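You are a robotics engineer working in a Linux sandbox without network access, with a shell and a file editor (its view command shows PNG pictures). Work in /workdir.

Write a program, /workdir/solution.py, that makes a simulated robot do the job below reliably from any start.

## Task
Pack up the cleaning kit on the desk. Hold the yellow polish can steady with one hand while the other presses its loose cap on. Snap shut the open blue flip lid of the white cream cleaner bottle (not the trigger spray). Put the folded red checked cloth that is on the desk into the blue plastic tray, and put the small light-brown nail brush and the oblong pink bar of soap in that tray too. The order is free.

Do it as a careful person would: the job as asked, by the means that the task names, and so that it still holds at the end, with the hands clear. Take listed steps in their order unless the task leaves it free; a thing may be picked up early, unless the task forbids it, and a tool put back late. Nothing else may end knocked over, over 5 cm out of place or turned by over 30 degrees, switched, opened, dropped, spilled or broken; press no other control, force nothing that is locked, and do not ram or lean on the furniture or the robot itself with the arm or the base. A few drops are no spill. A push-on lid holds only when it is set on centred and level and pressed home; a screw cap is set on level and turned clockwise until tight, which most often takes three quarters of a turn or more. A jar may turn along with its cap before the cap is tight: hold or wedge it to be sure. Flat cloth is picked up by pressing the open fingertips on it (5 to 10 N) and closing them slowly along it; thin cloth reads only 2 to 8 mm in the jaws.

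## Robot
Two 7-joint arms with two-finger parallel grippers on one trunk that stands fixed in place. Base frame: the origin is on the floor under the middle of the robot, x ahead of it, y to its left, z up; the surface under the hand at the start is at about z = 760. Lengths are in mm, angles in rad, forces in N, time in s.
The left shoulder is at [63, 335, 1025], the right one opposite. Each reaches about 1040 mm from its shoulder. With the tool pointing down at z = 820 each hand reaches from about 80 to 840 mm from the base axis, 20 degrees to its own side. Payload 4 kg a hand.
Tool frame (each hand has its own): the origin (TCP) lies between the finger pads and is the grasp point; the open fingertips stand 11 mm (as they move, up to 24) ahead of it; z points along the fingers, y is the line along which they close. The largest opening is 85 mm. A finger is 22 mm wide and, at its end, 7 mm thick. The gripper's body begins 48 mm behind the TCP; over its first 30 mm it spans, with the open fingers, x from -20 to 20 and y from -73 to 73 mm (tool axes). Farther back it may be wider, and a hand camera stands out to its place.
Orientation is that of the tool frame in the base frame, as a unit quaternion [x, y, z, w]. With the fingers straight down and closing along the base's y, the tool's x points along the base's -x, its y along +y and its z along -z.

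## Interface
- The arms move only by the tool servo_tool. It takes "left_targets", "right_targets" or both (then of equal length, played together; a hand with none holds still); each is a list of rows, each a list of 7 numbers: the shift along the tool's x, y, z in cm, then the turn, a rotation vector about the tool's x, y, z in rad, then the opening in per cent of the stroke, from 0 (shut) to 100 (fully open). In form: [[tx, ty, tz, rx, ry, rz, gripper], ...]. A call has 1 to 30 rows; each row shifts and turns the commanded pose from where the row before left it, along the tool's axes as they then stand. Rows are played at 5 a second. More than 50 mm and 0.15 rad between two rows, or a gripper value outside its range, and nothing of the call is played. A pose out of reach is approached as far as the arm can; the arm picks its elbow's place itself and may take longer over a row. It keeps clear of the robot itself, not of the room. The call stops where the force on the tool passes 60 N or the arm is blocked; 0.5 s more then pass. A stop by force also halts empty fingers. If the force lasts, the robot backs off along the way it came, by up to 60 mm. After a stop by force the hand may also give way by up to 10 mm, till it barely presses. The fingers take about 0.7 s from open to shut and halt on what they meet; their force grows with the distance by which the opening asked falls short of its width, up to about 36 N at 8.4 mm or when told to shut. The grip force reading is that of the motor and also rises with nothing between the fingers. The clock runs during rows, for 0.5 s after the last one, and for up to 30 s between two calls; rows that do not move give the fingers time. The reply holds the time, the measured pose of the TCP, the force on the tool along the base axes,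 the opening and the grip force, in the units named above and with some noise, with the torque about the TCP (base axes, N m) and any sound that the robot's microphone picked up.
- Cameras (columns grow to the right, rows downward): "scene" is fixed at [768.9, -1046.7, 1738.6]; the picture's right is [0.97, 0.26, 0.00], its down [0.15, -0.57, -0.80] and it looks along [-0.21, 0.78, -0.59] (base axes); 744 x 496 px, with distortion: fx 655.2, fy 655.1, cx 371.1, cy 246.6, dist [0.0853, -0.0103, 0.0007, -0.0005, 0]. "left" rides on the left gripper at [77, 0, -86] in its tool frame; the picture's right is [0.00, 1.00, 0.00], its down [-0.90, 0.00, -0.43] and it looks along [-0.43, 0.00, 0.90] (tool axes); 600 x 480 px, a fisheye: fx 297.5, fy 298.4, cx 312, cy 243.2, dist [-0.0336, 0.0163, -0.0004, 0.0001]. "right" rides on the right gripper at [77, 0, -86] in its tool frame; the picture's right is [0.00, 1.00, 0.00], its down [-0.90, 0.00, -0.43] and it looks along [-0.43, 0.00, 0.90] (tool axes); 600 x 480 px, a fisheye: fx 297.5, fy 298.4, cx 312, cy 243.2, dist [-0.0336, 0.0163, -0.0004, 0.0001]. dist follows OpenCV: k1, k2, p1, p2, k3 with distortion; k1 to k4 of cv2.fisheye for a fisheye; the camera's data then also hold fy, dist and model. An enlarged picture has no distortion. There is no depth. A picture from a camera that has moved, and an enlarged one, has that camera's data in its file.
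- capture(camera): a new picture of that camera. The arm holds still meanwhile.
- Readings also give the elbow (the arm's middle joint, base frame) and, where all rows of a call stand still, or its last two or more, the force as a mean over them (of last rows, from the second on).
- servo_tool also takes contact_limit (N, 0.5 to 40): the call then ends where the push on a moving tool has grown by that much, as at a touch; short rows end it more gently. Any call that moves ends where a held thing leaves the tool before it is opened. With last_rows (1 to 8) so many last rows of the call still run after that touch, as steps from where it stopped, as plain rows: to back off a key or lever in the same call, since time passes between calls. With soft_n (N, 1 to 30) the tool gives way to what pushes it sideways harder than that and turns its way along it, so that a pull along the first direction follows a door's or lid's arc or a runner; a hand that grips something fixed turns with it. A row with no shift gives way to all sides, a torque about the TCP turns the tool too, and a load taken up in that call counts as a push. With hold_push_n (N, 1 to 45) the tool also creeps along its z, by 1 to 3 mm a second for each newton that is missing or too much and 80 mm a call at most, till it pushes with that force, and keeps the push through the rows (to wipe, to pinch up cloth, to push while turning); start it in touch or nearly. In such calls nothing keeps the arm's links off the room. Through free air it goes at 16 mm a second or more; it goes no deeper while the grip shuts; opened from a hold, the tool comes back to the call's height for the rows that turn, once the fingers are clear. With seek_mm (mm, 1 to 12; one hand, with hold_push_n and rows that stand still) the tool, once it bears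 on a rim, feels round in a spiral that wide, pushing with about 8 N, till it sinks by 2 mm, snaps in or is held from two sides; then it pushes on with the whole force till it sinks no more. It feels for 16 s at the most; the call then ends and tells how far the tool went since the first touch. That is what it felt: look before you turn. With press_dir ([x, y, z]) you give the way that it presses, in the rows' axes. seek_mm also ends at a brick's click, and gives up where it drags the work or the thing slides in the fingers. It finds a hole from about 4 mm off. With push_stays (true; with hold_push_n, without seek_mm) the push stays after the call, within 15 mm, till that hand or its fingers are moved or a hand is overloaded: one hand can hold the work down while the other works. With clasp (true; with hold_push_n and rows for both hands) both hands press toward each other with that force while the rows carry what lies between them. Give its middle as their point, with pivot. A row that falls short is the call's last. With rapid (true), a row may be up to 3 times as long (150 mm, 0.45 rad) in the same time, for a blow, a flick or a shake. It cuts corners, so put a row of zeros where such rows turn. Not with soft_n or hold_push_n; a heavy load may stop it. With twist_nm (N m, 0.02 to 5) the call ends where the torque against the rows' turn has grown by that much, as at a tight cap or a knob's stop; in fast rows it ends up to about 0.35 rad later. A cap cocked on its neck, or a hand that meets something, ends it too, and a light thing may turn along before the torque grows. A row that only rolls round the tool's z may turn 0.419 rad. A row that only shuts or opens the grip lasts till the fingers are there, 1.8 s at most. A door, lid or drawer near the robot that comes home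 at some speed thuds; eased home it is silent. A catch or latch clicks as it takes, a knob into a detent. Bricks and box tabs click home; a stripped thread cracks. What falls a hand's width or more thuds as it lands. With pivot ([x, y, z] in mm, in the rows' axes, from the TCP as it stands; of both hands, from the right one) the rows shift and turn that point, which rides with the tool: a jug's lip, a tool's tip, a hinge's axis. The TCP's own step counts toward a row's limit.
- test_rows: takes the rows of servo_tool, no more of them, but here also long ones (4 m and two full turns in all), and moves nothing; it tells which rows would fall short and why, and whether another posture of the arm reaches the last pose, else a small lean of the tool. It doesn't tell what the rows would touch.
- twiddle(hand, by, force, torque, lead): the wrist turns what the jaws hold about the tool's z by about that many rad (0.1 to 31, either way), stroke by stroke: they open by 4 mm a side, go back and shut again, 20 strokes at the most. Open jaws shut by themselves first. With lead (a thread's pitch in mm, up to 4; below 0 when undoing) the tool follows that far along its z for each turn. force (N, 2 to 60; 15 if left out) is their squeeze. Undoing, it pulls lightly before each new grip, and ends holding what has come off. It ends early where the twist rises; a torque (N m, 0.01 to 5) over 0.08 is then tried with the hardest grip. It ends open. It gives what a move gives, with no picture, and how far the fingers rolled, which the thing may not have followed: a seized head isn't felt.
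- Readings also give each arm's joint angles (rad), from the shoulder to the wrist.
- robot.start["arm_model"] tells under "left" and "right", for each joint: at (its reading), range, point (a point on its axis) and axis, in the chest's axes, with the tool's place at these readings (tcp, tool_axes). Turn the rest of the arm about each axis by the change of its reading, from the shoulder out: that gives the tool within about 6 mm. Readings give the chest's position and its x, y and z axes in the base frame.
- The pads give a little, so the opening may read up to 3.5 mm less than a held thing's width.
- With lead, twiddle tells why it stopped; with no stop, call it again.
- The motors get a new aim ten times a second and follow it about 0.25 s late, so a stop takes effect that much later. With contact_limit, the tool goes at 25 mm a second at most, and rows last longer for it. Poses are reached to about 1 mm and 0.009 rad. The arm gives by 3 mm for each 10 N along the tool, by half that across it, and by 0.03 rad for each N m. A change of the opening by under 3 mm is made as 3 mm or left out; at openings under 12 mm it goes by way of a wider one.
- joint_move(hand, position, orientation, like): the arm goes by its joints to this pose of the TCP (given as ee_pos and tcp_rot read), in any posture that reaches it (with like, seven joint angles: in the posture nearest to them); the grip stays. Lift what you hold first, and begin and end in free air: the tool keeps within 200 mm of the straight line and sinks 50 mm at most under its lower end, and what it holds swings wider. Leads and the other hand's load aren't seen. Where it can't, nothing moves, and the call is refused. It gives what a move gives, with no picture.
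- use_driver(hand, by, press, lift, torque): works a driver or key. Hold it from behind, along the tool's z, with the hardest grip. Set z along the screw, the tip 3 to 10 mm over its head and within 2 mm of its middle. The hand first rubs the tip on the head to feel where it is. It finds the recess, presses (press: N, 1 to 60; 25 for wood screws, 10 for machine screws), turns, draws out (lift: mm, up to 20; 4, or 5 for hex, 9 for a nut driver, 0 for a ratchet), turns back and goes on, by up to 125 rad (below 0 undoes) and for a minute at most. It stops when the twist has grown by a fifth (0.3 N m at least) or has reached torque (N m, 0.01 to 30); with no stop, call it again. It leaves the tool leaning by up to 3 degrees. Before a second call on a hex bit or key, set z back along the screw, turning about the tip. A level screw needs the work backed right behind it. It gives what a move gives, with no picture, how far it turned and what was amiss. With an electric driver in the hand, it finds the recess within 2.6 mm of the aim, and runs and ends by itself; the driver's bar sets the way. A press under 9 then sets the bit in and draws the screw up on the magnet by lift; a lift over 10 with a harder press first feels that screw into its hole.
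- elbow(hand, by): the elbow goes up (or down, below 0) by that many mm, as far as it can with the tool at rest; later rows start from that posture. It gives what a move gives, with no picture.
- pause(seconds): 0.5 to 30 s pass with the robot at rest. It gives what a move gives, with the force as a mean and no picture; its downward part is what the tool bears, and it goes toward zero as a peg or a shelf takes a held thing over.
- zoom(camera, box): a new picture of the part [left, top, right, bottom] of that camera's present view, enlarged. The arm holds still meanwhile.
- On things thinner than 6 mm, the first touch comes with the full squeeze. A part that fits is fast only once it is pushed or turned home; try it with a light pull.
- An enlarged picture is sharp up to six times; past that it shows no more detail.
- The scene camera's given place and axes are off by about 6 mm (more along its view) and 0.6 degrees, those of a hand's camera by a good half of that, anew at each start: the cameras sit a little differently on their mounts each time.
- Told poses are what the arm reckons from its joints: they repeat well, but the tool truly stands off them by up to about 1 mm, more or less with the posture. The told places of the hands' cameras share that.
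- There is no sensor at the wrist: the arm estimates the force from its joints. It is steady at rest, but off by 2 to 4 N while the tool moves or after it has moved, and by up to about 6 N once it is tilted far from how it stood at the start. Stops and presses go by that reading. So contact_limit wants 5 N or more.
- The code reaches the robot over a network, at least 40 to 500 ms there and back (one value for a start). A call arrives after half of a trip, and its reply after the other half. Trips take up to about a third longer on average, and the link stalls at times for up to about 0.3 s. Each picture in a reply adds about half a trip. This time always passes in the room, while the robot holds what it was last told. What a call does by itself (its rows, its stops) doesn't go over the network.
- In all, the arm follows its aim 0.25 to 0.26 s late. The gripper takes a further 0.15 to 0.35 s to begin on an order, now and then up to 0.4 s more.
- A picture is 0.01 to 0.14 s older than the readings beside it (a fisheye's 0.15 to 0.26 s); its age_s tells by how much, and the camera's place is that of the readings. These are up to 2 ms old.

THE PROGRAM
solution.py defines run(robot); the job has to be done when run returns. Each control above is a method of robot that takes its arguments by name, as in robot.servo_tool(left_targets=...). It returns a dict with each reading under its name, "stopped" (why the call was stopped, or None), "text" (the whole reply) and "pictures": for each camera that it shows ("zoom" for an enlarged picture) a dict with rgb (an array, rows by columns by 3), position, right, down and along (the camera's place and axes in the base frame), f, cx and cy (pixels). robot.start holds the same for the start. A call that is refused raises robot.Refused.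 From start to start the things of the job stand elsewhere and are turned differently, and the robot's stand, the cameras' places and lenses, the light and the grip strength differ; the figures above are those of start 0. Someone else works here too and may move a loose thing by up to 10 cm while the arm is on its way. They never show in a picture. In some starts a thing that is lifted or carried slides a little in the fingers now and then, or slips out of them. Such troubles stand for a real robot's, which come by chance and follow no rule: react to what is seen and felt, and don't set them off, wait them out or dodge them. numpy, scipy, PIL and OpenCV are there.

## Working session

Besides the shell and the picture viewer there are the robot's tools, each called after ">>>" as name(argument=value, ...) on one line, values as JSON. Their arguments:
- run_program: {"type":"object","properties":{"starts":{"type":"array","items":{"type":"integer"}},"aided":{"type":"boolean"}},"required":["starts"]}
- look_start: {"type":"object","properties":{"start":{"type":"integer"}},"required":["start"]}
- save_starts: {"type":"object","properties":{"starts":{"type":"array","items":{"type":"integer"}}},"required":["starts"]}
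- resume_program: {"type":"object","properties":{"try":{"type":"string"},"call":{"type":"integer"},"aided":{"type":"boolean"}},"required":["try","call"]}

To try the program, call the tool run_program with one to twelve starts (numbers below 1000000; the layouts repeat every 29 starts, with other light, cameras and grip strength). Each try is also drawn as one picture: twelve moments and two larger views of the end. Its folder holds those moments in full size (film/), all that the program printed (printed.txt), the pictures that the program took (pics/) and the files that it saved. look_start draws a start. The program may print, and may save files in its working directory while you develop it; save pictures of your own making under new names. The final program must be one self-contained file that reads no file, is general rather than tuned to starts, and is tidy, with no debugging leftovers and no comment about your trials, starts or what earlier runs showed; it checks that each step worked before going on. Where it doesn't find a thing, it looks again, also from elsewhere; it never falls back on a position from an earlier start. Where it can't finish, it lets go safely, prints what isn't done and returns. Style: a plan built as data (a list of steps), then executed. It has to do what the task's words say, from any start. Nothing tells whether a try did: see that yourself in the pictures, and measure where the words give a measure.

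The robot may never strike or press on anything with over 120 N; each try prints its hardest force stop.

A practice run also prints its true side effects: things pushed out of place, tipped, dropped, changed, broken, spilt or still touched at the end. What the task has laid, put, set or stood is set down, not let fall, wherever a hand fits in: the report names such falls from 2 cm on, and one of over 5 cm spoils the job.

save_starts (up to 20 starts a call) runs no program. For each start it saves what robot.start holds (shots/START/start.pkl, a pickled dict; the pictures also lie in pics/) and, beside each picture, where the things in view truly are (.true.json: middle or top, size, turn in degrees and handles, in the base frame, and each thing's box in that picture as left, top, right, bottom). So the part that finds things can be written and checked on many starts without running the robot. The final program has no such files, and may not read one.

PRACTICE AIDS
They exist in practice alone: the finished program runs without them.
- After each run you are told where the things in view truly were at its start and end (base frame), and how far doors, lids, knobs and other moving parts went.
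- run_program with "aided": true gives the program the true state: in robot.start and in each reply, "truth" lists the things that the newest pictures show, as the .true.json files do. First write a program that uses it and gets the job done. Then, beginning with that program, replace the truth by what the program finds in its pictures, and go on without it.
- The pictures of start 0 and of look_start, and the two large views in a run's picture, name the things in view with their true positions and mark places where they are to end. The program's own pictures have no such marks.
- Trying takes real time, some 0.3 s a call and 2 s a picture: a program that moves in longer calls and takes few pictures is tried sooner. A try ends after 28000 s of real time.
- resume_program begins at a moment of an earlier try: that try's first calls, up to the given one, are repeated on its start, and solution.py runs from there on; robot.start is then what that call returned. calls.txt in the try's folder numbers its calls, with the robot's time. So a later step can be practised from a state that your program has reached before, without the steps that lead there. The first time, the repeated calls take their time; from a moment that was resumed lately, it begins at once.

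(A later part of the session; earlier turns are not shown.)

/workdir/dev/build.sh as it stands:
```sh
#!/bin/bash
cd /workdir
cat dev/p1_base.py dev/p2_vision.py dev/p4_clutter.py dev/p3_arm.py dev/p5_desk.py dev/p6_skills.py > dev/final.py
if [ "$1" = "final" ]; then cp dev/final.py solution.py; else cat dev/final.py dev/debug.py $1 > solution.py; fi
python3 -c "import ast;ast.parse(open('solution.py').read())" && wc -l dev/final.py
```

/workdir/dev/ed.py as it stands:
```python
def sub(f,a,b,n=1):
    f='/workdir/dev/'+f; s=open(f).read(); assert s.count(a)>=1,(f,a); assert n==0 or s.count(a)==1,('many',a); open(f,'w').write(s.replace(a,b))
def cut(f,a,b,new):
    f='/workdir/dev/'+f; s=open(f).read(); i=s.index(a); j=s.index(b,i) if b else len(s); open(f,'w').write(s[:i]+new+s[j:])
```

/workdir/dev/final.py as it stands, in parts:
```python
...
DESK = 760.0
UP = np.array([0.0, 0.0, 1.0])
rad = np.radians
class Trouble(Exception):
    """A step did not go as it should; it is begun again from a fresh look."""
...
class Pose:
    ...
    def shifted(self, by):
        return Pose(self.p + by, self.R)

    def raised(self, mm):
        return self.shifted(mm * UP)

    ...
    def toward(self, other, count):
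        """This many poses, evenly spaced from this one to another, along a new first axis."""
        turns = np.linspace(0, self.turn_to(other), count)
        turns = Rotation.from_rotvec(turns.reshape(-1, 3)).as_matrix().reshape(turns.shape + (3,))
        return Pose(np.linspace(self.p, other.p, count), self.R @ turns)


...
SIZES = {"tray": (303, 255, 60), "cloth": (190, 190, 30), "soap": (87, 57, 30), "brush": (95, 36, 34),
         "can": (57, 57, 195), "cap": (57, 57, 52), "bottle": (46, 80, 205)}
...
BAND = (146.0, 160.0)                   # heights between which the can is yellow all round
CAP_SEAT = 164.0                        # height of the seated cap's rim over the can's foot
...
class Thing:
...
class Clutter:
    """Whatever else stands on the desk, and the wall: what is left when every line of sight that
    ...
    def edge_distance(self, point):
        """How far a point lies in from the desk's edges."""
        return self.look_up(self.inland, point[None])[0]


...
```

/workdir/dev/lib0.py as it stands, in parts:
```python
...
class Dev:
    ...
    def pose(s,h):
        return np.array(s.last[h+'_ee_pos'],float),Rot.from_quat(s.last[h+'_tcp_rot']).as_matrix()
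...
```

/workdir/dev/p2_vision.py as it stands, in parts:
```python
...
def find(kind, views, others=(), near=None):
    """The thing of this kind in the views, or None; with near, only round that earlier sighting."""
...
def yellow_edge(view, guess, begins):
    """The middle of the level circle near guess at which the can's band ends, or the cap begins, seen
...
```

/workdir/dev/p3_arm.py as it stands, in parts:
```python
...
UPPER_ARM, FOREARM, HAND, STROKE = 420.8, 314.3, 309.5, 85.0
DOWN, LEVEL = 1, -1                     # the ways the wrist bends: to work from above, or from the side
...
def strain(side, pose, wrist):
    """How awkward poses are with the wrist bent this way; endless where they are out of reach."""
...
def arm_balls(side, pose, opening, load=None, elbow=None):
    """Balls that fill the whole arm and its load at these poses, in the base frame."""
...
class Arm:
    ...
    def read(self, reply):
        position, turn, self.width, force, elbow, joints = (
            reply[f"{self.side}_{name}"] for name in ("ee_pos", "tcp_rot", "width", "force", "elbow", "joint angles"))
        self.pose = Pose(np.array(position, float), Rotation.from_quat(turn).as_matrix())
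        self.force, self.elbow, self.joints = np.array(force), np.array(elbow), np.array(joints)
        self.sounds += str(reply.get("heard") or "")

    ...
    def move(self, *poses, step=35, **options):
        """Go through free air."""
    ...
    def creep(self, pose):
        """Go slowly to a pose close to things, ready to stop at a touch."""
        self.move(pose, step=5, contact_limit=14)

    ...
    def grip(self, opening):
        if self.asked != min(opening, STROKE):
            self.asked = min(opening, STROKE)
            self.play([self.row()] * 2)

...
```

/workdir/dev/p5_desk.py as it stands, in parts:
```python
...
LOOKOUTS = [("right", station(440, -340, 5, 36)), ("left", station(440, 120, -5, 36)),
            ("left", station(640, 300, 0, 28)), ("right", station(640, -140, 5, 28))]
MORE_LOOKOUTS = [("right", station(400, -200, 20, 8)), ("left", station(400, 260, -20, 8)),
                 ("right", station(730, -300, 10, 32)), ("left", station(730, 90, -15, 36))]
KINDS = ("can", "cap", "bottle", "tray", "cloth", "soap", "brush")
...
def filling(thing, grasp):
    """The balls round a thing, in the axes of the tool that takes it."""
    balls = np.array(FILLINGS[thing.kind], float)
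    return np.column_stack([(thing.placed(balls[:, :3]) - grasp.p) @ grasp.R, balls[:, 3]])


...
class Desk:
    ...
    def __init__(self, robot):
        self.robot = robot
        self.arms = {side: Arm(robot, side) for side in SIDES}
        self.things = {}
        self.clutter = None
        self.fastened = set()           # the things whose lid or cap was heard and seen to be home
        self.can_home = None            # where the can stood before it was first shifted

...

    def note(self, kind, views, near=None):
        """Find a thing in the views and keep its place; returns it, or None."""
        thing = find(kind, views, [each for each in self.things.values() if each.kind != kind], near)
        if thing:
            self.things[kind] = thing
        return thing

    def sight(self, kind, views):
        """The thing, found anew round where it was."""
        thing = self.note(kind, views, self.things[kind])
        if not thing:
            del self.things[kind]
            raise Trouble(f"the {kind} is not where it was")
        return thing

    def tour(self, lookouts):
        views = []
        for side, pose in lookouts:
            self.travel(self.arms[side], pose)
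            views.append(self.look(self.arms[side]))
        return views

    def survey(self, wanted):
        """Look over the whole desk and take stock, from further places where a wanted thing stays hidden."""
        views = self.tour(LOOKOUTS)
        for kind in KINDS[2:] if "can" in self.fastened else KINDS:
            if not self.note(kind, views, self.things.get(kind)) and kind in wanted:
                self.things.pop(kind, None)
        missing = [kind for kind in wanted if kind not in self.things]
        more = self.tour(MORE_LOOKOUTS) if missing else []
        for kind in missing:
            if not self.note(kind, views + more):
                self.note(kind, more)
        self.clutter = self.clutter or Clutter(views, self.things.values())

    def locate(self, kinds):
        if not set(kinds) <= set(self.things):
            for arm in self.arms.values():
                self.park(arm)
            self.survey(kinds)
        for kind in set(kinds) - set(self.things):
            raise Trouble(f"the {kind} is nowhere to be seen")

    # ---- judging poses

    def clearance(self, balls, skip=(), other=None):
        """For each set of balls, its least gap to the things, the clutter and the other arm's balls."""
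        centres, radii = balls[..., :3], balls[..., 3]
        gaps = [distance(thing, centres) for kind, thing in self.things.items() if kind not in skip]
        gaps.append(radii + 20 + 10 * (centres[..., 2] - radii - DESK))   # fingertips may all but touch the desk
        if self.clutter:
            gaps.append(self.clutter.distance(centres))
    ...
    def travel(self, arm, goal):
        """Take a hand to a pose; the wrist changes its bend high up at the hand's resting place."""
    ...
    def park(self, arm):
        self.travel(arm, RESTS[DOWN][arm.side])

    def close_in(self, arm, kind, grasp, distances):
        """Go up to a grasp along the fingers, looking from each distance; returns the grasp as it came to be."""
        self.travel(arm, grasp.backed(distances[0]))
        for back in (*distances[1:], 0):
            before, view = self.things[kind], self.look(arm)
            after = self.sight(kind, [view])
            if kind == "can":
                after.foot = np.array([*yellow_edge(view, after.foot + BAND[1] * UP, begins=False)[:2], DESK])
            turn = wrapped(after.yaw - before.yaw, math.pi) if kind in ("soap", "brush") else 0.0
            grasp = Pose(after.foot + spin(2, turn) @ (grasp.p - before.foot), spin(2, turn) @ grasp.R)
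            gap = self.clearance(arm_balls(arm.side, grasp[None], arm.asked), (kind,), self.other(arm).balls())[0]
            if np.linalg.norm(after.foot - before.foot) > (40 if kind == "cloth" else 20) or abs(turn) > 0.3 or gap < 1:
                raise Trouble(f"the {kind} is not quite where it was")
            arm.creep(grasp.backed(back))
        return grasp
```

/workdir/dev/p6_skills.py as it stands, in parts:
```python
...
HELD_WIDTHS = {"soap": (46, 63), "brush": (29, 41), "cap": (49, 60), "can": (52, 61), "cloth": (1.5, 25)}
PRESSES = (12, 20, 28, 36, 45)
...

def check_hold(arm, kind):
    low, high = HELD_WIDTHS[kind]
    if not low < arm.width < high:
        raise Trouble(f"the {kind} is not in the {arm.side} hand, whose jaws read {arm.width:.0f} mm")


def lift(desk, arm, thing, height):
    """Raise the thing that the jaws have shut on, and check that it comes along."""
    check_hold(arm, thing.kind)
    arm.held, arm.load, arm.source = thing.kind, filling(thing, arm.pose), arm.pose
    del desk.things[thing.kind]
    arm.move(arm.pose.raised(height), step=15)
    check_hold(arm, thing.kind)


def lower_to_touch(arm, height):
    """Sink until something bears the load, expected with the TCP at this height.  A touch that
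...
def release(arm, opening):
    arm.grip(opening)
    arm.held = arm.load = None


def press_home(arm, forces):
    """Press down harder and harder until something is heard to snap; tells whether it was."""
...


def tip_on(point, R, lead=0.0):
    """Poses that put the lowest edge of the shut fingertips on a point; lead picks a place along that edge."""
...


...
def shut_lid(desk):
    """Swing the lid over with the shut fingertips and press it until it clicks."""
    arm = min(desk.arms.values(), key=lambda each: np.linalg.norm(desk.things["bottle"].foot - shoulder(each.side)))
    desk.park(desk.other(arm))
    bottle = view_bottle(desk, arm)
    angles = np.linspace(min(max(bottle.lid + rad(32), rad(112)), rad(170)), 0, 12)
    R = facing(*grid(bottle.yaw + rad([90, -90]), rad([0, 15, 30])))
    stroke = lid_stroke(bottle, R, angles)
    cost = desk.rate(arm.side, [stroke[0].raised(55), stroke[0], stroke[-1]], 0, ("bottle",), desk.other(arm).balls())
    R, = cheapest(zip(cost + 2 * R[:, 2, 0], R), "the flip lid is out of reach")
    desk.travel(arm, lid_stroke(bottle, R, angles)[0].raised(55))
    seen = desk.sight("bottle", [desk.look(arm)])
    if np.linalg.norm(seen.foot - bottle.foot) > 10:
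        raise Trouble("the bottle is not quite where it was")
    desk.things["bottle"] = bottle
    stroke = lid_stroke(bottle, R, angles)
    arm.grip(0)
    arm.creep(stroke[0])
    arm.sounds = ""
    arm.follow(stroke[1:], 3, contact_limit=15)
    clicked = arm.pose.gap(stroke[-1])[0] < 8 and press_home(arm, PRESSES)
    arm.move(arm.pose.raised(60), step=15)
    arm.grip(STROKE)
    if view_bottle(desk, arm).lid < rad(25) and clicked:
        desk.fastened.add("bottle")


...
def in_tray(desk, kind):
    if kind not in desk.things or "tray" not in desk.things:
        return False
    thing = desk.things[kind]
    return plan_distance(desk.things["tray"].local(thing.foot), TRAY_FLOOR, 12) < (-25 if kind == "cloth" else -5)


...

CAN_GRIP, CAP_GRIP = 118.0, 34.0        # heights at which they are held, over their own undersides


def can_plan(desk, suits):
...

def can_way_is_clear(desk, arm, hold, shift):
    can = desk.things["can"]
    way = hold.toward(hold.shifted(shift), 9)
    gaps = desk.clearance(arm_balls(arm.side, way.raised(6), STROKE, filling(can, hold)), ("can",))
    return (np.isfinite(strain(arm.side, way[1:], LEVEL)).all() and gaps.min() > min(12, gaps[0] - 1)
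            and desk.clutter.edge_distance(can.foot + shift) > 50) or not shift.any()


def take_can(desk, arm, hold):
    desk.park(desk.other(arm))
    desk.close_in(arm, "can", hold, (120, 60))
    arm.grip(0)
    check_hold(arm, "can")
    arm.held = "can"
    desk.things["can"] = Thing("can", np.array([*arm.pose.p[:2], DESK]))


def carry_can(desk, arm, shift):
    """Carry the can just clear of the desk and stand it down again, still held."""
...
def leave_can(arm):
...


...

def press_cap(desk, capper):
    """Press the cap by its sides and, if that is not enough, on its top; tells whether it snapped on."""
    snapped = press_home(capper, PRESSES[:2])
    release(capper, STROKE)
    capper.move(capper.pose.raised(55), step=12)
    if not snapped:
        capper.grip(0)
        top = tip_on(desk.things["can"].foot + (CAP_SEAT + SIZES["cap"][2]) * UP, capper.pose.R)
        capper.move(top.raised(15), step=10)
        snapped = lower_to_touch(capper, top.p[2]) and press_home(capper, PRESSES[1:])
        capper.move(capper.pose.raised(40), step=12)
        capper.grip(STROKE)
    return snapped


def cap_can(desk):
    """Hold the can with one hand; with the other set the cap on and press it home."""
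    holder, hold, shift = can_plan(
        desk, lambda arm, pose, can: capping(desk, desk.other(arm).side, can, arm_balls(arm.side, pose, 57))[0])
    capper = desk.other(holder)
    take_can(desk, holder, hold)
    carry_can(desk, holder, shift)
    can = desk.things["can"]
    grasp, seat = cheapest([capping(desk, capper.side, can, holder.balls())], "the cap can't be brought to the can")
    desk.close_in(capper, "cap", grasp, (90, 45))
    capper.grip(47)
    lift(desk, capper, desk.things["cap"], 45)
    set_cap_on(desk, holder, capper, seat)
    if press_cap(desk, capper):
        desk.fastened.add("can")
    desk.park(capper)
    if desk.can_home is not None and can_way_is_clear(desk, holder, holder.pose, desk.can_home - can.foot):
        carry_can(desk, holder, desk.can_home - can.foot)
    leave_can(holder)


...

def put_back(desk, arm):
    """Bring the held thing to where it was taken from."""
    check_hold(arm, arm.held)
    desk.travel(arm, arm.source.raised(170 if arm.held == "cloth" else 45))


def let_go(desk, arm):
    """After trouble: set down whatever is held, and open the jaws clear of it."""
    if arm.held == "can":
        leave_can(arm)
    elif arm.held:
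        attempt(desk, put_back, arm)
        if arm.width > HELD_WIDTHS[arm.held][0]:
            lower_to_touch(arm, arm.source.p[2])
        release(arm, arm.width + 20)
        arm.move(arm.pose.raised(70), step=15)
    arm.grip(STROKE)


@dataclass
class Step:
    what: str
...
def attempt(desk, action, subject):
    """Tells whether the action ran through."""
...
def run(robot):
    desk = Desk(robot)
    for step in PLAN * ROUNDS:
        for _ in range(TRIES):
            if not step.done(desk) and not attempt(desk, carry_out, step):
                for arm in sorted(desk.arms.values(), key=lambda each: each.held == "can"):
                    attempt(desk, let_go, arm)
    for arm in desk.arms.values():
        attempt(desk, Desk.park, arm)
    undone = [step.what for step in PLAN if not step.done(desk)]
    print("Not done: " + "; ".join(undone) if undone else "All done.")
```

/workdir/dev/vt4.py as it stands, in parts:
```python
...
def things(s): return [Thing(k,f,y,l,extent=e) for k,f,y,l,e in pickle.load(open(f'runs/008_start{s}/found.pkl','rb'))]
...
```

```bash
cd /workdir; python3 - <<'E'
exec(open('/workdir/dev/ed.py').read())
sub('p5_desk.py','''        self.things = {}
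''','''        self.things = {}
        self.unsure = set(KINDS)        # the things whose places call for a fresh look
''')
cut('p5_desk.py','    def note(self','    def tour(','''    def note(self, kind, views, near=None):
        """Find a thing in the views and keep its place; returns it, or None."""
        thing = find(kind, views, [each for each in self.things.values() if each.kind != kind], near)
        if thing:
            self.things[kind] = thing
            self.unsure.discard(kind)
        return thing

    def sight(self, kind, views):
        """The thing, found anew round where it was."""
        thing = self.note(kind, views, self.things[kind])
        if not thing:
            raise Trouble(f"the {kind} is not where it was")
        return thing

''')
cut('p5_desk.py','    def survey(self','    # ---- judging poses','''    def survey(self, wanted):
        """Look over the whole desk and take stock, from further places where a wanted thing stays hidden."""
        for arm in self.arms.values():
            self.park(arm)
        views = self.tour(LOOKOUTS)
        for kind in KINDS[2:] if "can" in self.fastened else KINDS:
            self.note(kind, views, self.things.get(kind))
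        missing = [kind for kind in wanted if kind in self.unsure]
        more = self.tour(MORE_LOOKOUTS) if missing else []
        for kind in missing:
            if not self.note(kind, views + more):
                self.note(kind, more)
        self.clutter = self.clutter or Clutter(views, self.things.values())

    def locate(self, kinds):
        if self.unsure.intersection(kinds):
            self.survey(kinds)
        for kind in self.unsure.intersection(kinds):
            raise Trouble(f"the {kind} is nowhere to be seen")

''')
sub('p5_desk.py','''                after.foot = np.array([*yellow_edge(view, after.foot + BAND[1] * UP, begins=False)[:2], DESK])''',
'''                after.foot[:2] = yellow_edge(view, (before.foot + after.foot) / 2 + BAND[1] * UP, begins=False)[:2]''')
sub('p6_skills.py','''    del desk.things[thing.kind]
''','''    del desk.things[thing.kind]
    desk.unsure.add(thing.kind)
''')
sub('p6_skills.py','''    if kind not in desk.things or "tray" not in desk.things:
''','''    if kind in desk.unsure or "tray" not in desk.things:
''')
sub('p6_skills.py','lid < rad(25) and clicked','lid < rad(40) and clicked')
sub('p6_skills.py','''            if not step.done(desk) and not attempt(desk, carry_out, step):
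''','''            if not step.done(desk) and not attempt(desk, carry_out, step):
                desk.unsure.update(step.needs)
''')
cut('p6_skills.py','def can_way_is_clear','def take_can','''def can_way_is_clear(desk, arm, hold, shift, least=12):
    can = desk.things["can"]
    way = hold.toward(hold.shifted(shift), 9)
    gaps = desk.clearance(arm_balls(arm.side, way.raised(6), STROKE, filling(can, hold)), ("can",))
    return (np.isfinite(strain(arm.side, way[1:], LEVEL)).all() and gaps.min() > min(least, gaps[0] - 1)
            and desk.clutter.edge_distance(can.foot + shift) > 50) or not shift.any()


''')
sub('p6_skills.py','''    if desk.can_home is not None and can_way_is_clear(desk, holder, holder.pose, desk.can_home - can.foot):
        carry_can(desk, holder, desk.can_home - can.foot)
''','''    if desk.can_home is not None:
        shifts = np.linspace(desk.can_home - can.foot, 0, 8)
        carry_can(desk, holder, next(each for each in shifts if can_way_is_clear(desk, holder, holder.pose, each, 3)))
''')
E
sed -n '/def survey/,/def locate/p' dev/p5_desk.py
```

```text
    def survey(self, wanted):
        """Look over the whole desk and take stock, from further places where a wanted thing stays hidden."""
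        for arm in self.arms.values():
            self.park(arm)
        views = self.tour(LOOKOUTS)
        for kind in KINDS[2:] if "can" in self.fastened else KINDS:
            self.note(kind, views, self.things.get(kind))
        missing = [kind for kind in wanted if kind in self.unsure]
        more = self.tour(MORE_LOOKOUTS) if missing else []
        for kind in missing:
            if not self.note(kind, views + more):
                self.note(kind, more)
        self.clutter = self.clutter or Clutter(views, self.things.values())

    def locate(self, kinds):
```

```bash
cd /workdir; python3 - <<'E'
exec(open('/workdir/dev/ed.py').read())
sub('p5_desk.py','''        for arm in self.arms.values():
            self.park(arm)
        views = self.tour(LOOKOUTS)
''','''        views = self.tour(LOOKOUTS)
''')
sub('p5_desk.py','''        if self.unsure.intersection(kinds):
''','''        if self.unsure.intersection(kinds):
            for arm in self.arms.values():
                self.park(arm)
''')
cut('p6_skills.py','def check_hold','def lift(','''def holds(arm, kind):
    low, high = HELD_WIDTHS[kind]
    return low < arm.width < high


def check_hold(arm, kind):
    if not holds(arm, kind):
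        raise Trouble(f"the {kind} is not in the {arm.side} hand, whose jaws read {arm.width:.0f} mm")


''')
cut('p6_skills.py','def press_cap','def cap_can','''def press_cap(desk, capper):
    """Press the cap by its sides and, if that is not enough, on its top.  If it won't snap on, take it off again."""
    seated, load = capper.pose, capper.load
    snapped = press_home(capper, PRESSES[:2])
    release(capper, STROKE)
    capper.move(seated.raised(55), step=12)
    if not snapped:
        capper.grip(0)
        top = tip_on(desk.things["can"].foot + (CAP_SEAT + SIZES["cap"][2]) * UP, seated.R)
        capper.move(top.raised(15), step=10)
        snapped = lower_to_touch(capper, top.p[2]) and press_home(capper, PRESSES[1:])
        capper.move(top.raised(40), step=12)
        capper.grip(STROKE)
    if not snapped:
        capper.creep(seated)
        capper.grip(CAP_SQUEEZE)
        capper.held, capper.load = "cap", load
        capper.move(seated.raised(55), step=8)
        raise Trouble("the cap did not snap on")


''')
sub('p6_skills.py','''    if press_cap(desk, capper):
        desk.fastened.add("can")
''','''    press_cap(desk, capper)
    desk.fastened.add("can")
''')
sub('p6_skills.py','capper.grip(47)','capper.grip(CAP_SQUEEZE)')
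sub('p6_skills.py','''over their own undersides
''','''over their own undersides
CAP_SQUEEZE = 47.0                      # an opening that holds the thin cap without crushing it
''')
sub('p6_skills.py','''holder.pose, each, 3)))
    leave_can(holder)
''','''holder.pose, each, 3)))
    desk.things["cap"] = Thing("cap", desk.things["can"].foot + CAP_SEAT * UP)
    leave_can(holder)
''')
cut('p6_skills.py','def put_back','@dataclass\nclass Step','''def put_back(desk, arm):
    """Bring the held thing over the place it was taken from."""
    desk.travel(arm, arm.source.raised(170 if arm.held == "cloth" else 45))


def let_go(desk, arm):
    """After trouble: set down whatever is held, and open the jaws clear of it."""
    if arm.held == "can":
        leave_can(arm)
    if arm.held and holds(arm, arm.held):
        attempt(desk, put_back, arm)
    if arm.held and holds(arm, arm.held):
        lower_to_touch(arm, arm.source.p[2])
        release(arm, arm.width + 20)
        arm.move(arm.pose.raised(70), step=15)
    release(arm, STROKE)


''')
E
dev/build.sh
```

```text
1442 dev/final.py
```

>>> run_program(starts=[1,4,8,11,13,14,15,16,17,18,19], aided=true)

```text
start 1: the program ran to its end; ended at 305 s after 126 calls; force stops 0; side effects: none; picture: runs/013_start1/film.png
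truly, at the start (base frame, mm): furniture polish can middle [797.0, 71.0, 857.0], turned -53.0 degrees; cream cleaner flip lid middle [620.0, -280.0, 987.0], turned to 80.0 degrees (shut 0.0, open 150.0); checked cloth middle [518.0, 227.0, 765.0], its own corners [[615.0, 131.0, 761.0], [603.0, 131.0, 768.0], [618.0, 173.0, 766.0], [614.0, 148.0, 764.0]], 25% lying open; blue plastic tray middle [577.0, -97.0, 790.0], turned -97.0 degrees; nail brush middle [783.0, 158.0, 777.0], turned -20.0 degrees; bar of soap middle [792.0, 360.0, 775.0], turned 75.0 degrees
truly, at the end (base frame, mm): furniture polish can middle [797.0, 72.0, 857.0], turned -53.0 degrees; cream cleaner flip lid middle [620.0, -300.0, 970.0], turned to -0.0 degrees (shut 0.0, open 150.0); checked cloth middle [521.0, -85.0, 782.0], its own corners [[498.0, -122.0, 765.0], [497.0, -134.0, 767.0], [445.0, -126.0, 775.0], [448.0, -106.0, 767.0]], 15% lying open; blue plastic tray middle [577.0, -97.0, 790.0], turned -97.0 degrees; nail brush middle [659.0, -56.0, 781.0], turned 38.0 degrees; bar of soap middle [649.0, -142.0, 779.0], turned -36.0 degrees; cream cleaner middle [620.0, -300.0, 863.0], turned 0.0 degrees
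truly, parts that move: cream cleaner flip lid turns from 0 (shut) to 150 (open) degrees: 80 at the start, -0 to 80 on the way, -0 at the end; spray bottle trigger turns from 0 (shut) to 20 (open) degrees: -0 at the start, -0 to -0 on the way, -0 at the end
All done.

start 4: the program ran to its end; ended at 329 s after 144 calls; force stops 0; side effects: none; picture: runs/013_start4/film.png
truly, at the start (base frame, mm): furniture polish can middle [798.0, 111.0, 857.0], turned -116.0 degrees; cream cleaner flip lid middle [570.0, -280.0, 987.0], turned to 80.0 degrees (shut 0.0, open 150.0); checked cloth middle [468.0, 227.0, 765.0], its own corners [[565.0, 131.0, 761.0], [553.0, 131.0, 768.0], [568.0, 173.0, 766.0], [564.0, 148.0, 764.0]], 25% lying open; blue plastic tray middle [483.0, -66.0, 790.0], turned 168.0 degrees; nail brush middle [722.0, 5.0, 777.0], turned -56.0 degrees; bar of soap middle [769.0, 200.0, 775.0], turned -178.0 degrees; cream cleaner middle [570.0, -300.0, 863.0], turned 0.0 degrees
truly, at the end (base frame, mm): furniture polish can middle [798.0, 111.0, 857.0], turned -116.0 degrees; cream cleaner flip lid middle [570.0, -300.0, 970.0], turned to -0.0 degrees (shut 0.0, open 150.0); checked cloth middle [488.0, -18.0, 781.0], its own corners [[597.0, -11.0, 770.0], [538.0, -45.0, 768.0], [524.0, -103.0, 772.0], [530.0, -103.0, 765.0]], 17% lying open; blue plastic tray middle [483.0, -66.0, 790.0], turned 169.0 degrees; nail brush middle [419.0, -132.0, 781.0], turned -147.0 degrees; bar of soap middle [506.0, -147.0, 779.0], turned 109.0 degrees; cream cleaner middle [570.0, -300.0, 863.0], turned 0.0 degrees; spray bottle trigger middle [894.0, 294.0, 985.0], turned to -0.0 degrees (shut 0.0, open 20.0); tumbler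 middle [770.0, -630.0, 806.0], turned 0.0 degrees
truly, parts that move: cream cleaner flip lid turns from 0 (shut) to 150 (open) degrees: 80 at the start, -0 to 80 on the way, -0 at the end; spray bottle trigger turns from 0 (shut) to 20 (open) degrees: -0 at the start, -0 to -0 on the way, -0 at the end
#72 the brush is not quite where it was
All done.

start 8: the program ran to its end; ended at 279 s after 118 calls; force stops 0; side effects: none; picture: runs/013_start8/film.png
truly, at the start (base frame, mm): furniture polish can middle [732.0, -226.0, 857.0], turned -81.0 degrees; cream cleaner flip lid middle [570.0, -280.0, 987.0], turned to 80.0 degrees (shut 0.0, open 150.0); checked cloth middle [468.0, 227.0, 765.0], its own corners [[565.0, 131.0, 761.0], [553.0, 131.0, 768.0], [568.0, 173.0, 766.0], [564.0, 148.0, 764.0]], 25% lying open; blue plastic tray middle [503.0, -97.0, 790.0], turned -7.0 degrees; nail brush middle [756.0, 148.0, 777.0], turned 93.0 degrees; bar of soap middle [782.0, 266.0, 775.0], turned 15.0 degrees; cream cleaner middle [570.0, -300.0, 863.0], turned 0.0 degrees
truly, at the end (base frame, mm): furniture polish can middle [735.0, -229.0, 857.0], turned -82.0 degrees; cream cleaner flip lid middle [570.0, -300.0, 970.0], turned to -0.0 degrees (shut 0.0, open 150.0); checked cloth middle [504.0, -48.0, 781.0], its own corners [[574.0, -61.0, 765.0], [571.0, -62.0, 766.0], [573.0, -119.0, 773.0], [562.0, -131.0, 770.0]], 17% lying open; blue plastic tray middle [503.0, -97.0, 790.0], turned -7.0 degrees; nail brush middle [556.0, -183.0, 781.0], turned 127.0 degrees; bar of soap middle [465.0, -160.0, 779.0], turned -52.0 degrees; cream cleaner middle [570.0, -300.0, 863.0], turned 0.0 degrees; lid middle [735.0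, -229.0, 950.0], turned 42.0 degrees; spray bottle trigger middle [894.0, 294.0, 985.0], turned to -0.0 degrees (shut 0.0, open 20.0); tumbler middle [770.0, -630.0, 806.0], turned 0.0 degrees
truly, parts that move: cream cleaner flip lid turns from 0 (shut) to 150 (open) degrees: 80 at the start, -0 to 80 on the way, -0 at the end; spray bottle trigger turns from 0 (shut) to 20 (open) degrees: -0 at the start, -0 to -0 on the way, -0 at the end
All done.

start 11: the program ran to its end; ended at 300 s after 125 calls; force stops 0; side effects: none; picture: runs/013_start11/film.png
truly, at the start (base frame, mm): furniture polish can middle [748.0, 25.0, 857.0], turned -160.0 degrees; cream cleaner flip lid middle [570.0, -280.0, 987.0], turned to 80.0 degrees (shut 0.0, open 150.0); checked cloth middle [468.0, 227.0, 765.0], its own corners [[565.0, 131.0, 761.0], [553.0, 131.0, 768.0], [568.0, 173.0, 766.0], [564.0, 148.0, 764.0]], 25% lying open; blue plastic tray middle [480.0, -96.0, 790.0], turned 72.0 degrees; nail brush middle [640.0, 302.0, 777.0], turned -178.0 degrees; bar of soap middle [825.0, 146.0, 775.0], turned 98.0 degrees; cream cleaner middle [570.0, -300.0, 863.0], turned 0.0 degrees
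truly, at the end (base frame, mm): furniture polish can middle [748.0, 25.0, 857.0], turned -161.0 degrees; cream cleaner flip lid middle [570.0, -300.0, 970.0], turned to -0.0 degrees (shut 0.0, open 150.0); checked cloth middle [427.0, -69.0, 780.0], its own corners [[406.0, -170.0, 770.0], [369.0, -103.0, 765.0], [344.0, -100.0, 772.0], [343.0, -106.0, 767.0]], 17% lying open; blue plastic tray middle [480.0, -96.0, 790.0], turned 72.0 degrees; nail brush middle [534.0, -173.0, 781.0], turned -153.0 degrees; bar of soap middle [567.0, -83.0, 779.0], turned -169.0 degrees; cream cleaner middle [570.0, -300.0, 863.0], turned 0.0 degrees; spray bottle trigger middle [894.0, 294.0, 985.0], turned to -0.0 degrees (shut 0.0, open 20.0); tumbler middle [770.0, -630.0, 806.0], turned 0.0 degrees
truly, parts that move: cream cleaner flip lid turns from 0 (shut) to 150 (open) degrees: 80 at the start, -0 to 80 on the way, -0 at the end; spray bottle trigger turns from 0 (shut) to 20 (open) degrees: -0 at the start, -0 to -0 on the way, -0 at the end; middle desk drawer slides from 0 (shut) to 380 (open) mm: 0 at the start, 0 to 0 on the way, 0 at the end; left desk drawer slides from 0 (shut) to 380 (open) mm: 0 at the start, 0 to 0 on the way, 0 at the end
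All done.

start 13: the program ran to its end; ended at 326 s after 119 calls; force stops 0; side effects: none; picture: runs/013_start13/film.png
truly, at the start (base frame, mm): furniture polish can middle [737.0, 276.0, 857.0], turned -100.0 degrees; cream cleaner flip lid middle [620.0, -230.0, 987.0], turned to 80.0 degrees (shut 0.0, open 150.0); checked cloth middle [518.0, 277.0, 765.0], its own corners [[615.0, 181.0, 761.0], [603.0, 181.0, 768.0], [618.0, 223.0, 766.0], [614.0, 198.0, 764.0]], 25% lying open; blue plastic tray middle [417.0, 7.0, 790.0], turned -2.0 degrees; nail brush middle [849.0, -9.0, 777.0], turned -166.0 degrees; bar of soap middle [891.0, 214.0, 775.0], turned 22.0 degrees; cream cleaner middle [620.0, -250.0, 863.0], turned 0.0 degrees
truly, at the end (base frame, mm): furniture polish can middle [737.0, 276.0, 857.0], turned -100.0 degrees; cream cleaner flip lid middle [620.0, -250.0, 970.0], turned to -0.0 degrees (shut 0.0, open 150.0); checked cloth middle [415.0, 56.0, 780.0], its own corners [[487.0, 30.0, 765.0], [481.0, 27.0, 767.0], [488.0, -4.0, 779.0], [487.0, -11.0, 771.0]], 17% lying open; blue plastic tray middle [417.0, 7.0, 790.0], turned -2.0 degrees; nail brush middle [464.0, -59.0, 781.0], turned 133.0 degrees; bar of soap middle [366.0, -54.0, 779.0], turned -153.0 degrees; lid middle [737.0, 276.0, 950.0], turned -45.0 degrees; cream cleaner middle [620.0, -250.0, 863.0], turned 0.0 degrees; coaster middle [660.0, -690.0, 763.0], turned 0.0 degrees
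truly, parts that move: cream cleaner flip lid turns from 0 (shut) to 150 (open) degrees: 80 at the start, -0 to 80 on the way, -0 at the end; spray bottle trigger turns from 0 (shut) to 20 (open) degrees: -0 at the start, -0 to -0 on the way, -0 at the end
All done.

start 14: the program ran to its end; ended at 355 s after 145 calls; force stops 0; side effects: none; picture: runs/013_start14/film.png
truly, at the start (base frame, mm): furniture polish can middle [885.0, -116.0, 857.0], turned -36.0 degrees; cream cleaner flip lid middle [620.0, -280.0, 987.0], turned to 80.0 degrees (shut 0.0, open 150.0); checked cloth middle [518.0, 227.0, 765.0], its own corners [[615.0, 131.0, 761.0], [603.0, 131.0, 768.0], [618.0, 173.0, 766.0], [614.0, 148.0, 764.0]], 25% lying open; blue plastic tray middle [422.0, -68.0, 790.0], turned -2.0 degrees; nail brush middle [621.0, 58.0, 777.0], turned 56.0 degrees; bar of soap middle [820.0, 337.0, 775.0], turned 115.0 degrees; cream cleaner middle [620.0, -300.0, 863.0], turned 0.0 degrees
truly, at the end (base frame, mm): furniture polish can middle [887.0, -116.0, 857.0], turned -37.0 degrees; cream cleaner flip lid middle [620.0, -300.0, 970.0], turned to -0.0 degrees (shut 0.0, open 150.0); checked cloth middle [421.0, -17.0, 783.0], its own corners [[520.0, 12.0, 770.0], [467.0, -45.0, 766.0], [499.0, -81.0, 788.0], [489.0, -96.0, 776.0]], 16% lying open; blue plastic tray middle [422.0, -68.0, 790.0], turned -2.0 degrees; nail brush middle [368.0, -143.0, 781.0], turned -48.0 degrees; bar of soap middle [448.0, -147.0, 779.0], turned 117.0 degrees; cream cleaner middle [620.0, -300.0, 863.0], turned 0.0 degrees
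truly, parts that move: cream cleaner flip lid turns from 0 (shut) to 150 (open) degrees: 80 at the start, 0 to 80 on the way, -0 at the end; spray bottle trigger turns from 0 (shut) to 20 (open) degrees: -0 at the start, -0 to -0 on the way, -0 at the end
#53 the soap is not quite where it was
All done.

start 15: the program ran to its end; ended at 275 s after 119 calls; force stops 0; side effects: none; picture: runs/013_start15/film.png
truly, at the start (base frame, mm): furniture polish can middle [893.0, -129.0, 857.0], turned -15.0 degrees; cream cleaner flip lid middle [620.0, -280.0, 987.0], turned to 80.0 degrees (shut 0.0, open 150.0); checked cloth middle [518.0, 227.0, 765.0], its own corners [[615.0, 131.0, 761.0], [603.0, 131.0, 768.0], [618.0, 173.0, 766.0], [614.0, 148.0, 764.0]], 25% lying open; blue plastic tray middle [531.0, -75.0, 790.0], turned 179.0 degrees; nail brush middle [760.0, 112.0, 777.0], turned -72.0 degrees; bar of soap middle [774.0, 274.0, 775.0], turned 57.0 degrees; cream cleaner middle [620.0, -300.0, 863.0], turned 0.0 degrees
truly, at the end (base frame, mm): furniture polish can middle [894.0, -128.0, 857.0], turned -15.0 degrees; cream cleaner flip lid middle [620.0, -300.0, 970.0], turned to -0.0 degrees (shut 0.0, open 150.0); checked cloth middle [529.0, -22.0, 782.0], its own corners [[633.0, -1.0, 772.0], [579.0, -46.0, 766.0], [595.0, -89.0, 781.0], [587.0, -97.0, 769.0]], 16% lying open; blue plastic tray middle [531.0, -75.0, 790.0], turned 179.0 degrees; nail brush middle [479.0, -152.0, 781.0], turned -121.0 degrees; bar of soap middle [572.0, -142.0, 779.0], turned -45.0 degrees; cream cleaner middle [620.0, -300.0, 863.0], turned 0.0 degrees
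truly, parts that move: cream cleaner flip lid turns from 0 (shut) to 150 (open) degrees: 80 at the start, -0 to 80 on the way, -0 at the end; spray bottle trigger turns from 0 (shut) to 20 (open) degrees: -0 at the start, -0 to -0 on the way, -0 at the end
All done.

start 16: the program ran to its end; ended at 327 s after 132 calls; force stops 0; side effects: none; picture: runs/013_start16/film.png
truly, at the start (base frame, mm): furniture polish can middle [847.0, -73.0, 857.0], turned -43.0 degrees; cream cleaner flip lid middle [570.0, -280.0, 987.0], turned to 80.0 degrees (shut 0.0, open 150.0); checked cloth middle [468.0, 227.0, 765.0], its own corners [[565.0, 131.0, 761.0], [553.0, 131.0, 768.0], [568.0, 173.0, 766.0], [564.0, 148.0, 764.0]], 25% lying open; blue plastic tray middle [503.0, -94.0, 790.0], turned -79.0 degrees; nail brush middle [661.0, 162.0, 777.0], turned -171.0 degrees; bar of soap middle [687.0, 292.0, 775.0], turned 58.0 degrees; cream cleaner middle [570.0, -300.0, 863.0], turned 0.0 degrees
truly, at the end (base frame, mm): furniture polish can middle [847.0, -71.0, 857.0], turned -43.0 degrees; cream cleaner flip lid middle [570.0, -300.0, 970.0], turned to -0.0 degrees (shut 0.0, open 150.0); checked cloth middle [458.0, -96.0, 780.0], its own corners [[478.0, -187.0, 765.0], [474.0, -179.0, 765.0], [426.0, -187.0, 765.0], [400.0, -175.0, 766.0]], 18% lying open; blue plastic tray middle [503.0, -94.0, 790.0], turned -79.0 degrees; nail brush middle [566.0, -24.0, 781.0], turned -123.0 degrees; bar of soap middle [582.0, -95.0, 779.0], turned 11.0 degrees; cream cleaner middle [570.0, -300.0, 863.0], turned 0.0 degrees; spray bottle trigger middle [894.0, 294.0, 985.0], turned to -0.0 degrees (shut 0.0, open 20.0); tumbler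 middle [770.0, -630.0, 806.0], turned 0.0 degrees
truly, parts that move: cream cleaner flip lid turns from 0 (shut) to 150 (open) degrees: 80 at the start, -0 to 80 on the way, -0 at the end; spray bottle trigger turns from 0 (shut) to 20 (open) degrees: -0 at the start, -0 to -0 on the way, -0 at the end
All done.

start 17: the program ran to its end; ended at 306 s after 113 calls; force stops 0; side effects: none; picture: runs/013_start17/film.png
truly, at the start (base frame, mm): furniture polish can middle [809.0, 121.0, 857.0], turned -70.0 degrees; cream cleaner flip lid middle [570.0, -280.0, 987.0], turned to 80.0 degrees (shut 0.0, open 150.0); checked cloth middle [468.0, 227.0, 765.0], its own corners [[565.0, 131.0, 761.0], [553.0, 131.0, 768.0], [568.0, 173.0, 766.0], [564.0, 148.0, 764.0]], 25% lying open; blue plastic tray middle [444.0, -91.0, 790.0], turned -74.0 degrees; nail brush middle [653.0, 210.0, 777.0], turned -124.0 degrees; bar of soap middle [813.0, 298.0, 775.0], turned 0.0 degrees; cream cleaner middle [570.0, -300.0, 863.0], turned 0.0 degrees
truly, at the end (base frame, mm): furniture polish can middle [809.0, 121.0, 857.0], turned -69.0 degrees; cream cleaner flip lid middle [570.0, -300.0, 970.0], turned to 0.0 degrees (shut 0.0, open 150.0); checked cloth middle [484.0, -73.0, 780.0], its own corners [[480.0, -121.0, 765.0], [474.0, -129.0, 765.0], [453.0, -160.0, 771.0], [447.0, -140.0, 765.0]], 17% lying open; blue plastic tray middle [444.0, -91.0, 790.0], turned -74.0 degrees; nail brush middle [354.0, -61.0, 781.0], turned -28.0 degrees; bar of soap middle [393.0, -157.0, 779.0], turned -104.0 degrees; cream cleaner middle [570.0, -300.0, 863.0], turned 0.0 degrees; spray bottle trigger middle [894.0, 294.0, 985.0], turned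 to -0.0 degrees (shut 0.0, open 20.0); tumbler middle [770.0, -630.0, 806.0], turned 0.0 degrees
truly, parts that move: cream cleaner flip lid turns from 0 (shut) to 150 (open) degrees: 80 at the start, -0 to 80 on the way, 0 at the end; spray bottle trigger turns from 0 (shut) to 20 (open) degrees: -0 at the start, -0 to -0 on the way, -0 at the end
All done.

start 18: the program ran to its end; ended at 345 s after 132 calls; force stops 0; side effects: none; picture: runs/013_start18/film.png
truly, at the start (base frame, mm): furniture polish can middle [770.0, -62.0, 857.0], turned -66.0 degrees; cream cleaner flip lid middle [620.0, -330.0, 987.0], turned to 80.0 degrees (shut 0.0, open 150.0); checked cloth middle [518.0, 177.0, 765.0], its own corners [[615.0, 81.0, 761.0], [603.0, 81.0, 768.0], [618.0, 123.0, 766.0], [614.0, 98.0, 764.0]], 25% lying open; blue plastic tray middle [525.0, -128.0, 790.0], turned 67.0 degrees; nail brush middle [890.0, 84.0, 777.0], turned -7.0 degrees; bar of soap middle [661.0, 151.0, 775.0], turned 101.0 degrees
truly, at the end (base frame, mm): furniture polish can middle [770.0, -62.0, 857.0], turned -66.0 degrees; cream cleaner flip lid middle [620.0, -350.0, 970.0], turned to -0.0 degrees (shut 0.0, open 150.0); checked cloth middle [474.0, -100.0, 784.0], its own corners [[432.0, -154.0, 765.0], [434.0, -152.0, 766.0], [396.0, -145.0, 765.0], [390.0, -143.0, 766.0]], 14% lying open; blue plastic tray middle [525.0, -128.0, 790.0], turned 67.0 degrees; nail brush middle [576.0, -205.0, 781.0], turned -67.0 degrees; bar of soap middle [595.0, -105.0, 779.0], turned 81.0 degrees; cream cleaner middle [620.0, -350.0, 863.0], turned 0.0 degrees
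truly, parts that move: cream cleaner flip lid turns from 0 (shut) to 150 (open) degrees: 80 at the start, -0 to 80 on the way, -0 at the end; spray bottle trigger turns from 0 (shut) to 20 (open) degrees: -0 at the start, -0 to -0 on the way, -0 at the end
#54 the soap is not quite where it was
All done.

start 19: the program ran to its end; ended at 301 s after 127 calls; force stops 0; side effects: none; picture: runs/013_start19/film.png
truly, at the start (base frame, mm): furniture polish can middle [845.0, 128.0, 857.0], turned 99.0 degrees; cream cleaner flip lid middle [620.0, -280.0, 987.0], turned to 80.0 degrees (shut 0.0, open 150.0); checked cloth middle [518.0, 227.0, 765.0], its own corners [[615.0, 131.0, 761.0], [603.0, 131.0, 768.0], [618.0, 173.0, 766.0], [614.0, 148.0, 764.0]], 25% lying open; blue plastic tray middle [469.0, -95.0, 790.0], turned 104.0 degrees; nail brush middle [869.0, -39.0, 777.0], turned -40.0 degrees; bar of soap middle [691.0, 283.0, 775.0], turned 29.0 degrees; cream cleaner middle [620.0, -300.0, 863.0], turned 0.0 degrees
truly, at the end (base frame, mm): furniture polish can middle [845.0, 128.0, 857.0], turned 100.0 degrees; cream cleaner flip lid middle [620.0, -300.0, 970.0], turned to -0.0 degrees (shut 0.0, open 150.0); checked cloth middle [504.0, -75.0, 779.0], its own corners [[556.0, -163.0, 770.0], [495.0, -133.0, 766.0], [453.0, -150.0, 768.0], [456.0, -153.0, 765.0]], 18% lying open; blue plastic tray middle [469.0, -95.0, 790.0], turned 104.0 degrees; nail brush middle [408.0, -174.0, 781.0], turned -121.0 degrees; bar of soap middle [387.0, -94.0, 779.0], turned 14.0 degrees; cream cleaner middle [620.0, -300.0, 863.0], turned 0.0 degrees
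truly, parts that move: cream cleaner flip lid turns from 0 (shut) to 150 (open) degrees: 80 at the start, -0 to 80 on the way, -0 at the end; spray bottle trigger turns from 0 (shut) to 20 (open) degrees: -0 at the start, -0 to -0 on the way, -0 at the end
All done.
```

```bash
cd /workdir; for d in runs/013_*; do echo "$d: $(grep -c . $d/log.txt) $(grep -h -E 'NONE|TROUBLE|JUMP|thud' $d/log.txt | grep -v -E 'JUMP.*(flip lid|checked cloth)' | cut -c1-110 | tr '\n' '|')"; grep -h -E 'HEARD' $d/log.txt | sed -E 's/.* [lr] ([0-9]+ [0-9]*) .*HEARD (\w+).*/\1 \2/' | tr '\n' ';';  grep -h "edge" $d/log.txt | awk '{printf "%s%s ",substr($2,3,1),$5}'; echo; done
```

```text
runs/013_start1: 141    JUMP#120-121 lid [707,71,950] [797,71,957] 1.0 1.0 0|   JUMP#121-122 lid [797,71,957] [798,71,950] 1.0 1.0 0|
6 20 click;6 28 snap;n[0.6,-0.8,0.5] n[-1.3,-0.2,1.5] n[-1.2,-0.1,1.8] p[-1.7,-0,0.5] n[-1.3,-0.1,1.8] p[-2.3,-0.4,0.1] 
runs/013_start11: 138 
6 36 click;6 28 snap;n[-0.4,-1.9,0] n[-2,-1.3,1.2] n[-1.1,-1.6,2.2] p[-0.4,-1.8,0.2] n[-1,-1.5,2.2] p[-1.2,-1.6,0.6] 
runs/013_start13: 132 
6 28 click;6 20 snap;n[0.2,-0.8,0.8] n[-1.2,-2.5,1.5] n[-0.5,-2.5,2] p[-2.2,-3.9,-0.6] n[-0.5,-2.5,1.8] p[-1.9,-3.7,0] 
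runs/013_start14: 167    JUMP#51-52 bar of soap [820,337,775] [766,344,775] 115.0 133.0 0|TROUBLE the soap is not quite where it was|   JUMP#138-139 lid [841,-38,950] [887,-117,956] -42.0 -42.0 0|   JUMP#139-140 lid [887,-117,956] [887,-116,950] -42.0 -42.0 0|
6 20 click;6 28 snap;n[2.2,-0.4,0] n[0.9,-0.4,0.8] n[0.4,-0,1.2] p[0.5,-0,1] 
runs/013_start15: 134    JUMP#112-113 lid [795,44,950] [894,-129,956] 1.0 1.0 0|   JUMP#113-114 lid [894,-129,956] [894,-128,950] 1.0 1.0 0|
6 12 click;6 20 snap;n[0.8,0.2,0.2] n[-0.1,0.5,1.2] n[-0.9,0.6,2.2] p[-2.5,0.2,0.4] n[-0.9,0.6,2.2] p[-2.7,0.9,1] 
runs/013_start16: 148    JUMP#125-126 lid [726,-1,950] [846,-71,955] -31.0 -31.0 0|
6 12 click;6 28 snap;n[1.3,-1.3,0.5] n[-0.4,0.3,1.2] n[-3.7,2.6,4.5] p[-1.7,0.8,0.2] n[-3.6,2.6,4.5] p[-1.5,0.9,1] n[-1.1,-0.5,1.8] p[-2.1,1.2,0.2] n[-1.1,-0.5,1.8] p[-1.8,1.2,0.6] 
runs/013_start17: 125 
6 28 click;6 20 snap;n[2.5,0.2,1] n[0,0.3,1.5] n[-1,-0.1,3.2] p[-1,-0.2,1.8] 
runs/013_start18: 153    JUMP#52-53 bar of soap [661,151,775] [697,207,775] 101.0 99.0 0|TROUBLE the soap is not quite where it was|
6 28 click;6 20 snap;n[0.3,-2.2,0] n[-1.7,-0.5,0.2] n[-1.7,-1.1,0.5] p[-2.8,0.3,0.2] n[-1.7,-1.1,0.5] p[-3.1,-0,-0.6] 
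runs/013_start19: 141    JUMP#120-121 lid [723,58,950] [845,129,957] 2.0 2.0 0|   JUMP#121-122 lid [845,129,957] [846,128,950] 2.0 2.0 0|
6 45 click;6 28 snap;n[3.9,-0.9,1.2] n[1.5,-0,3.2] n[0.4,0.6,3.8] p[-0.5,0.7,0.5] 
runs/013_start4: 165    JUMP#70-71 nail brush [722,5,777] [727,-47,777] -56.0 -57.0 0|TROUBLE the brush is not quite where it was|
6 36 click;6 28 snap;n[0.7,0.2,-0.5] n[-1,-0.7,0] n[-1.4,-0.4,1.2] p[-1.8,-0.7,-0.4] n[-1,-0.4,1] p[-1.3,-0.7,-0.9] 
runs/013_start8: 133    JUMP#111-112 lid [804,-348,950] [733,-228,950] 42.0 42.0 0|   JUMP#112-113 lid [733,-228,950] [734,-227,957] 42.0 42.0 0|   JUMP#113-114 lid [734,-227,957] [734,-228,950] 42.0 42.0 0|
6 20 click;6 20 snap;n[0.5,-2.3,-0.2] n[0.3,-2.1,1] n[0.3,-0.7,1.2] p[0.3,-0.7,-0.2] 
```

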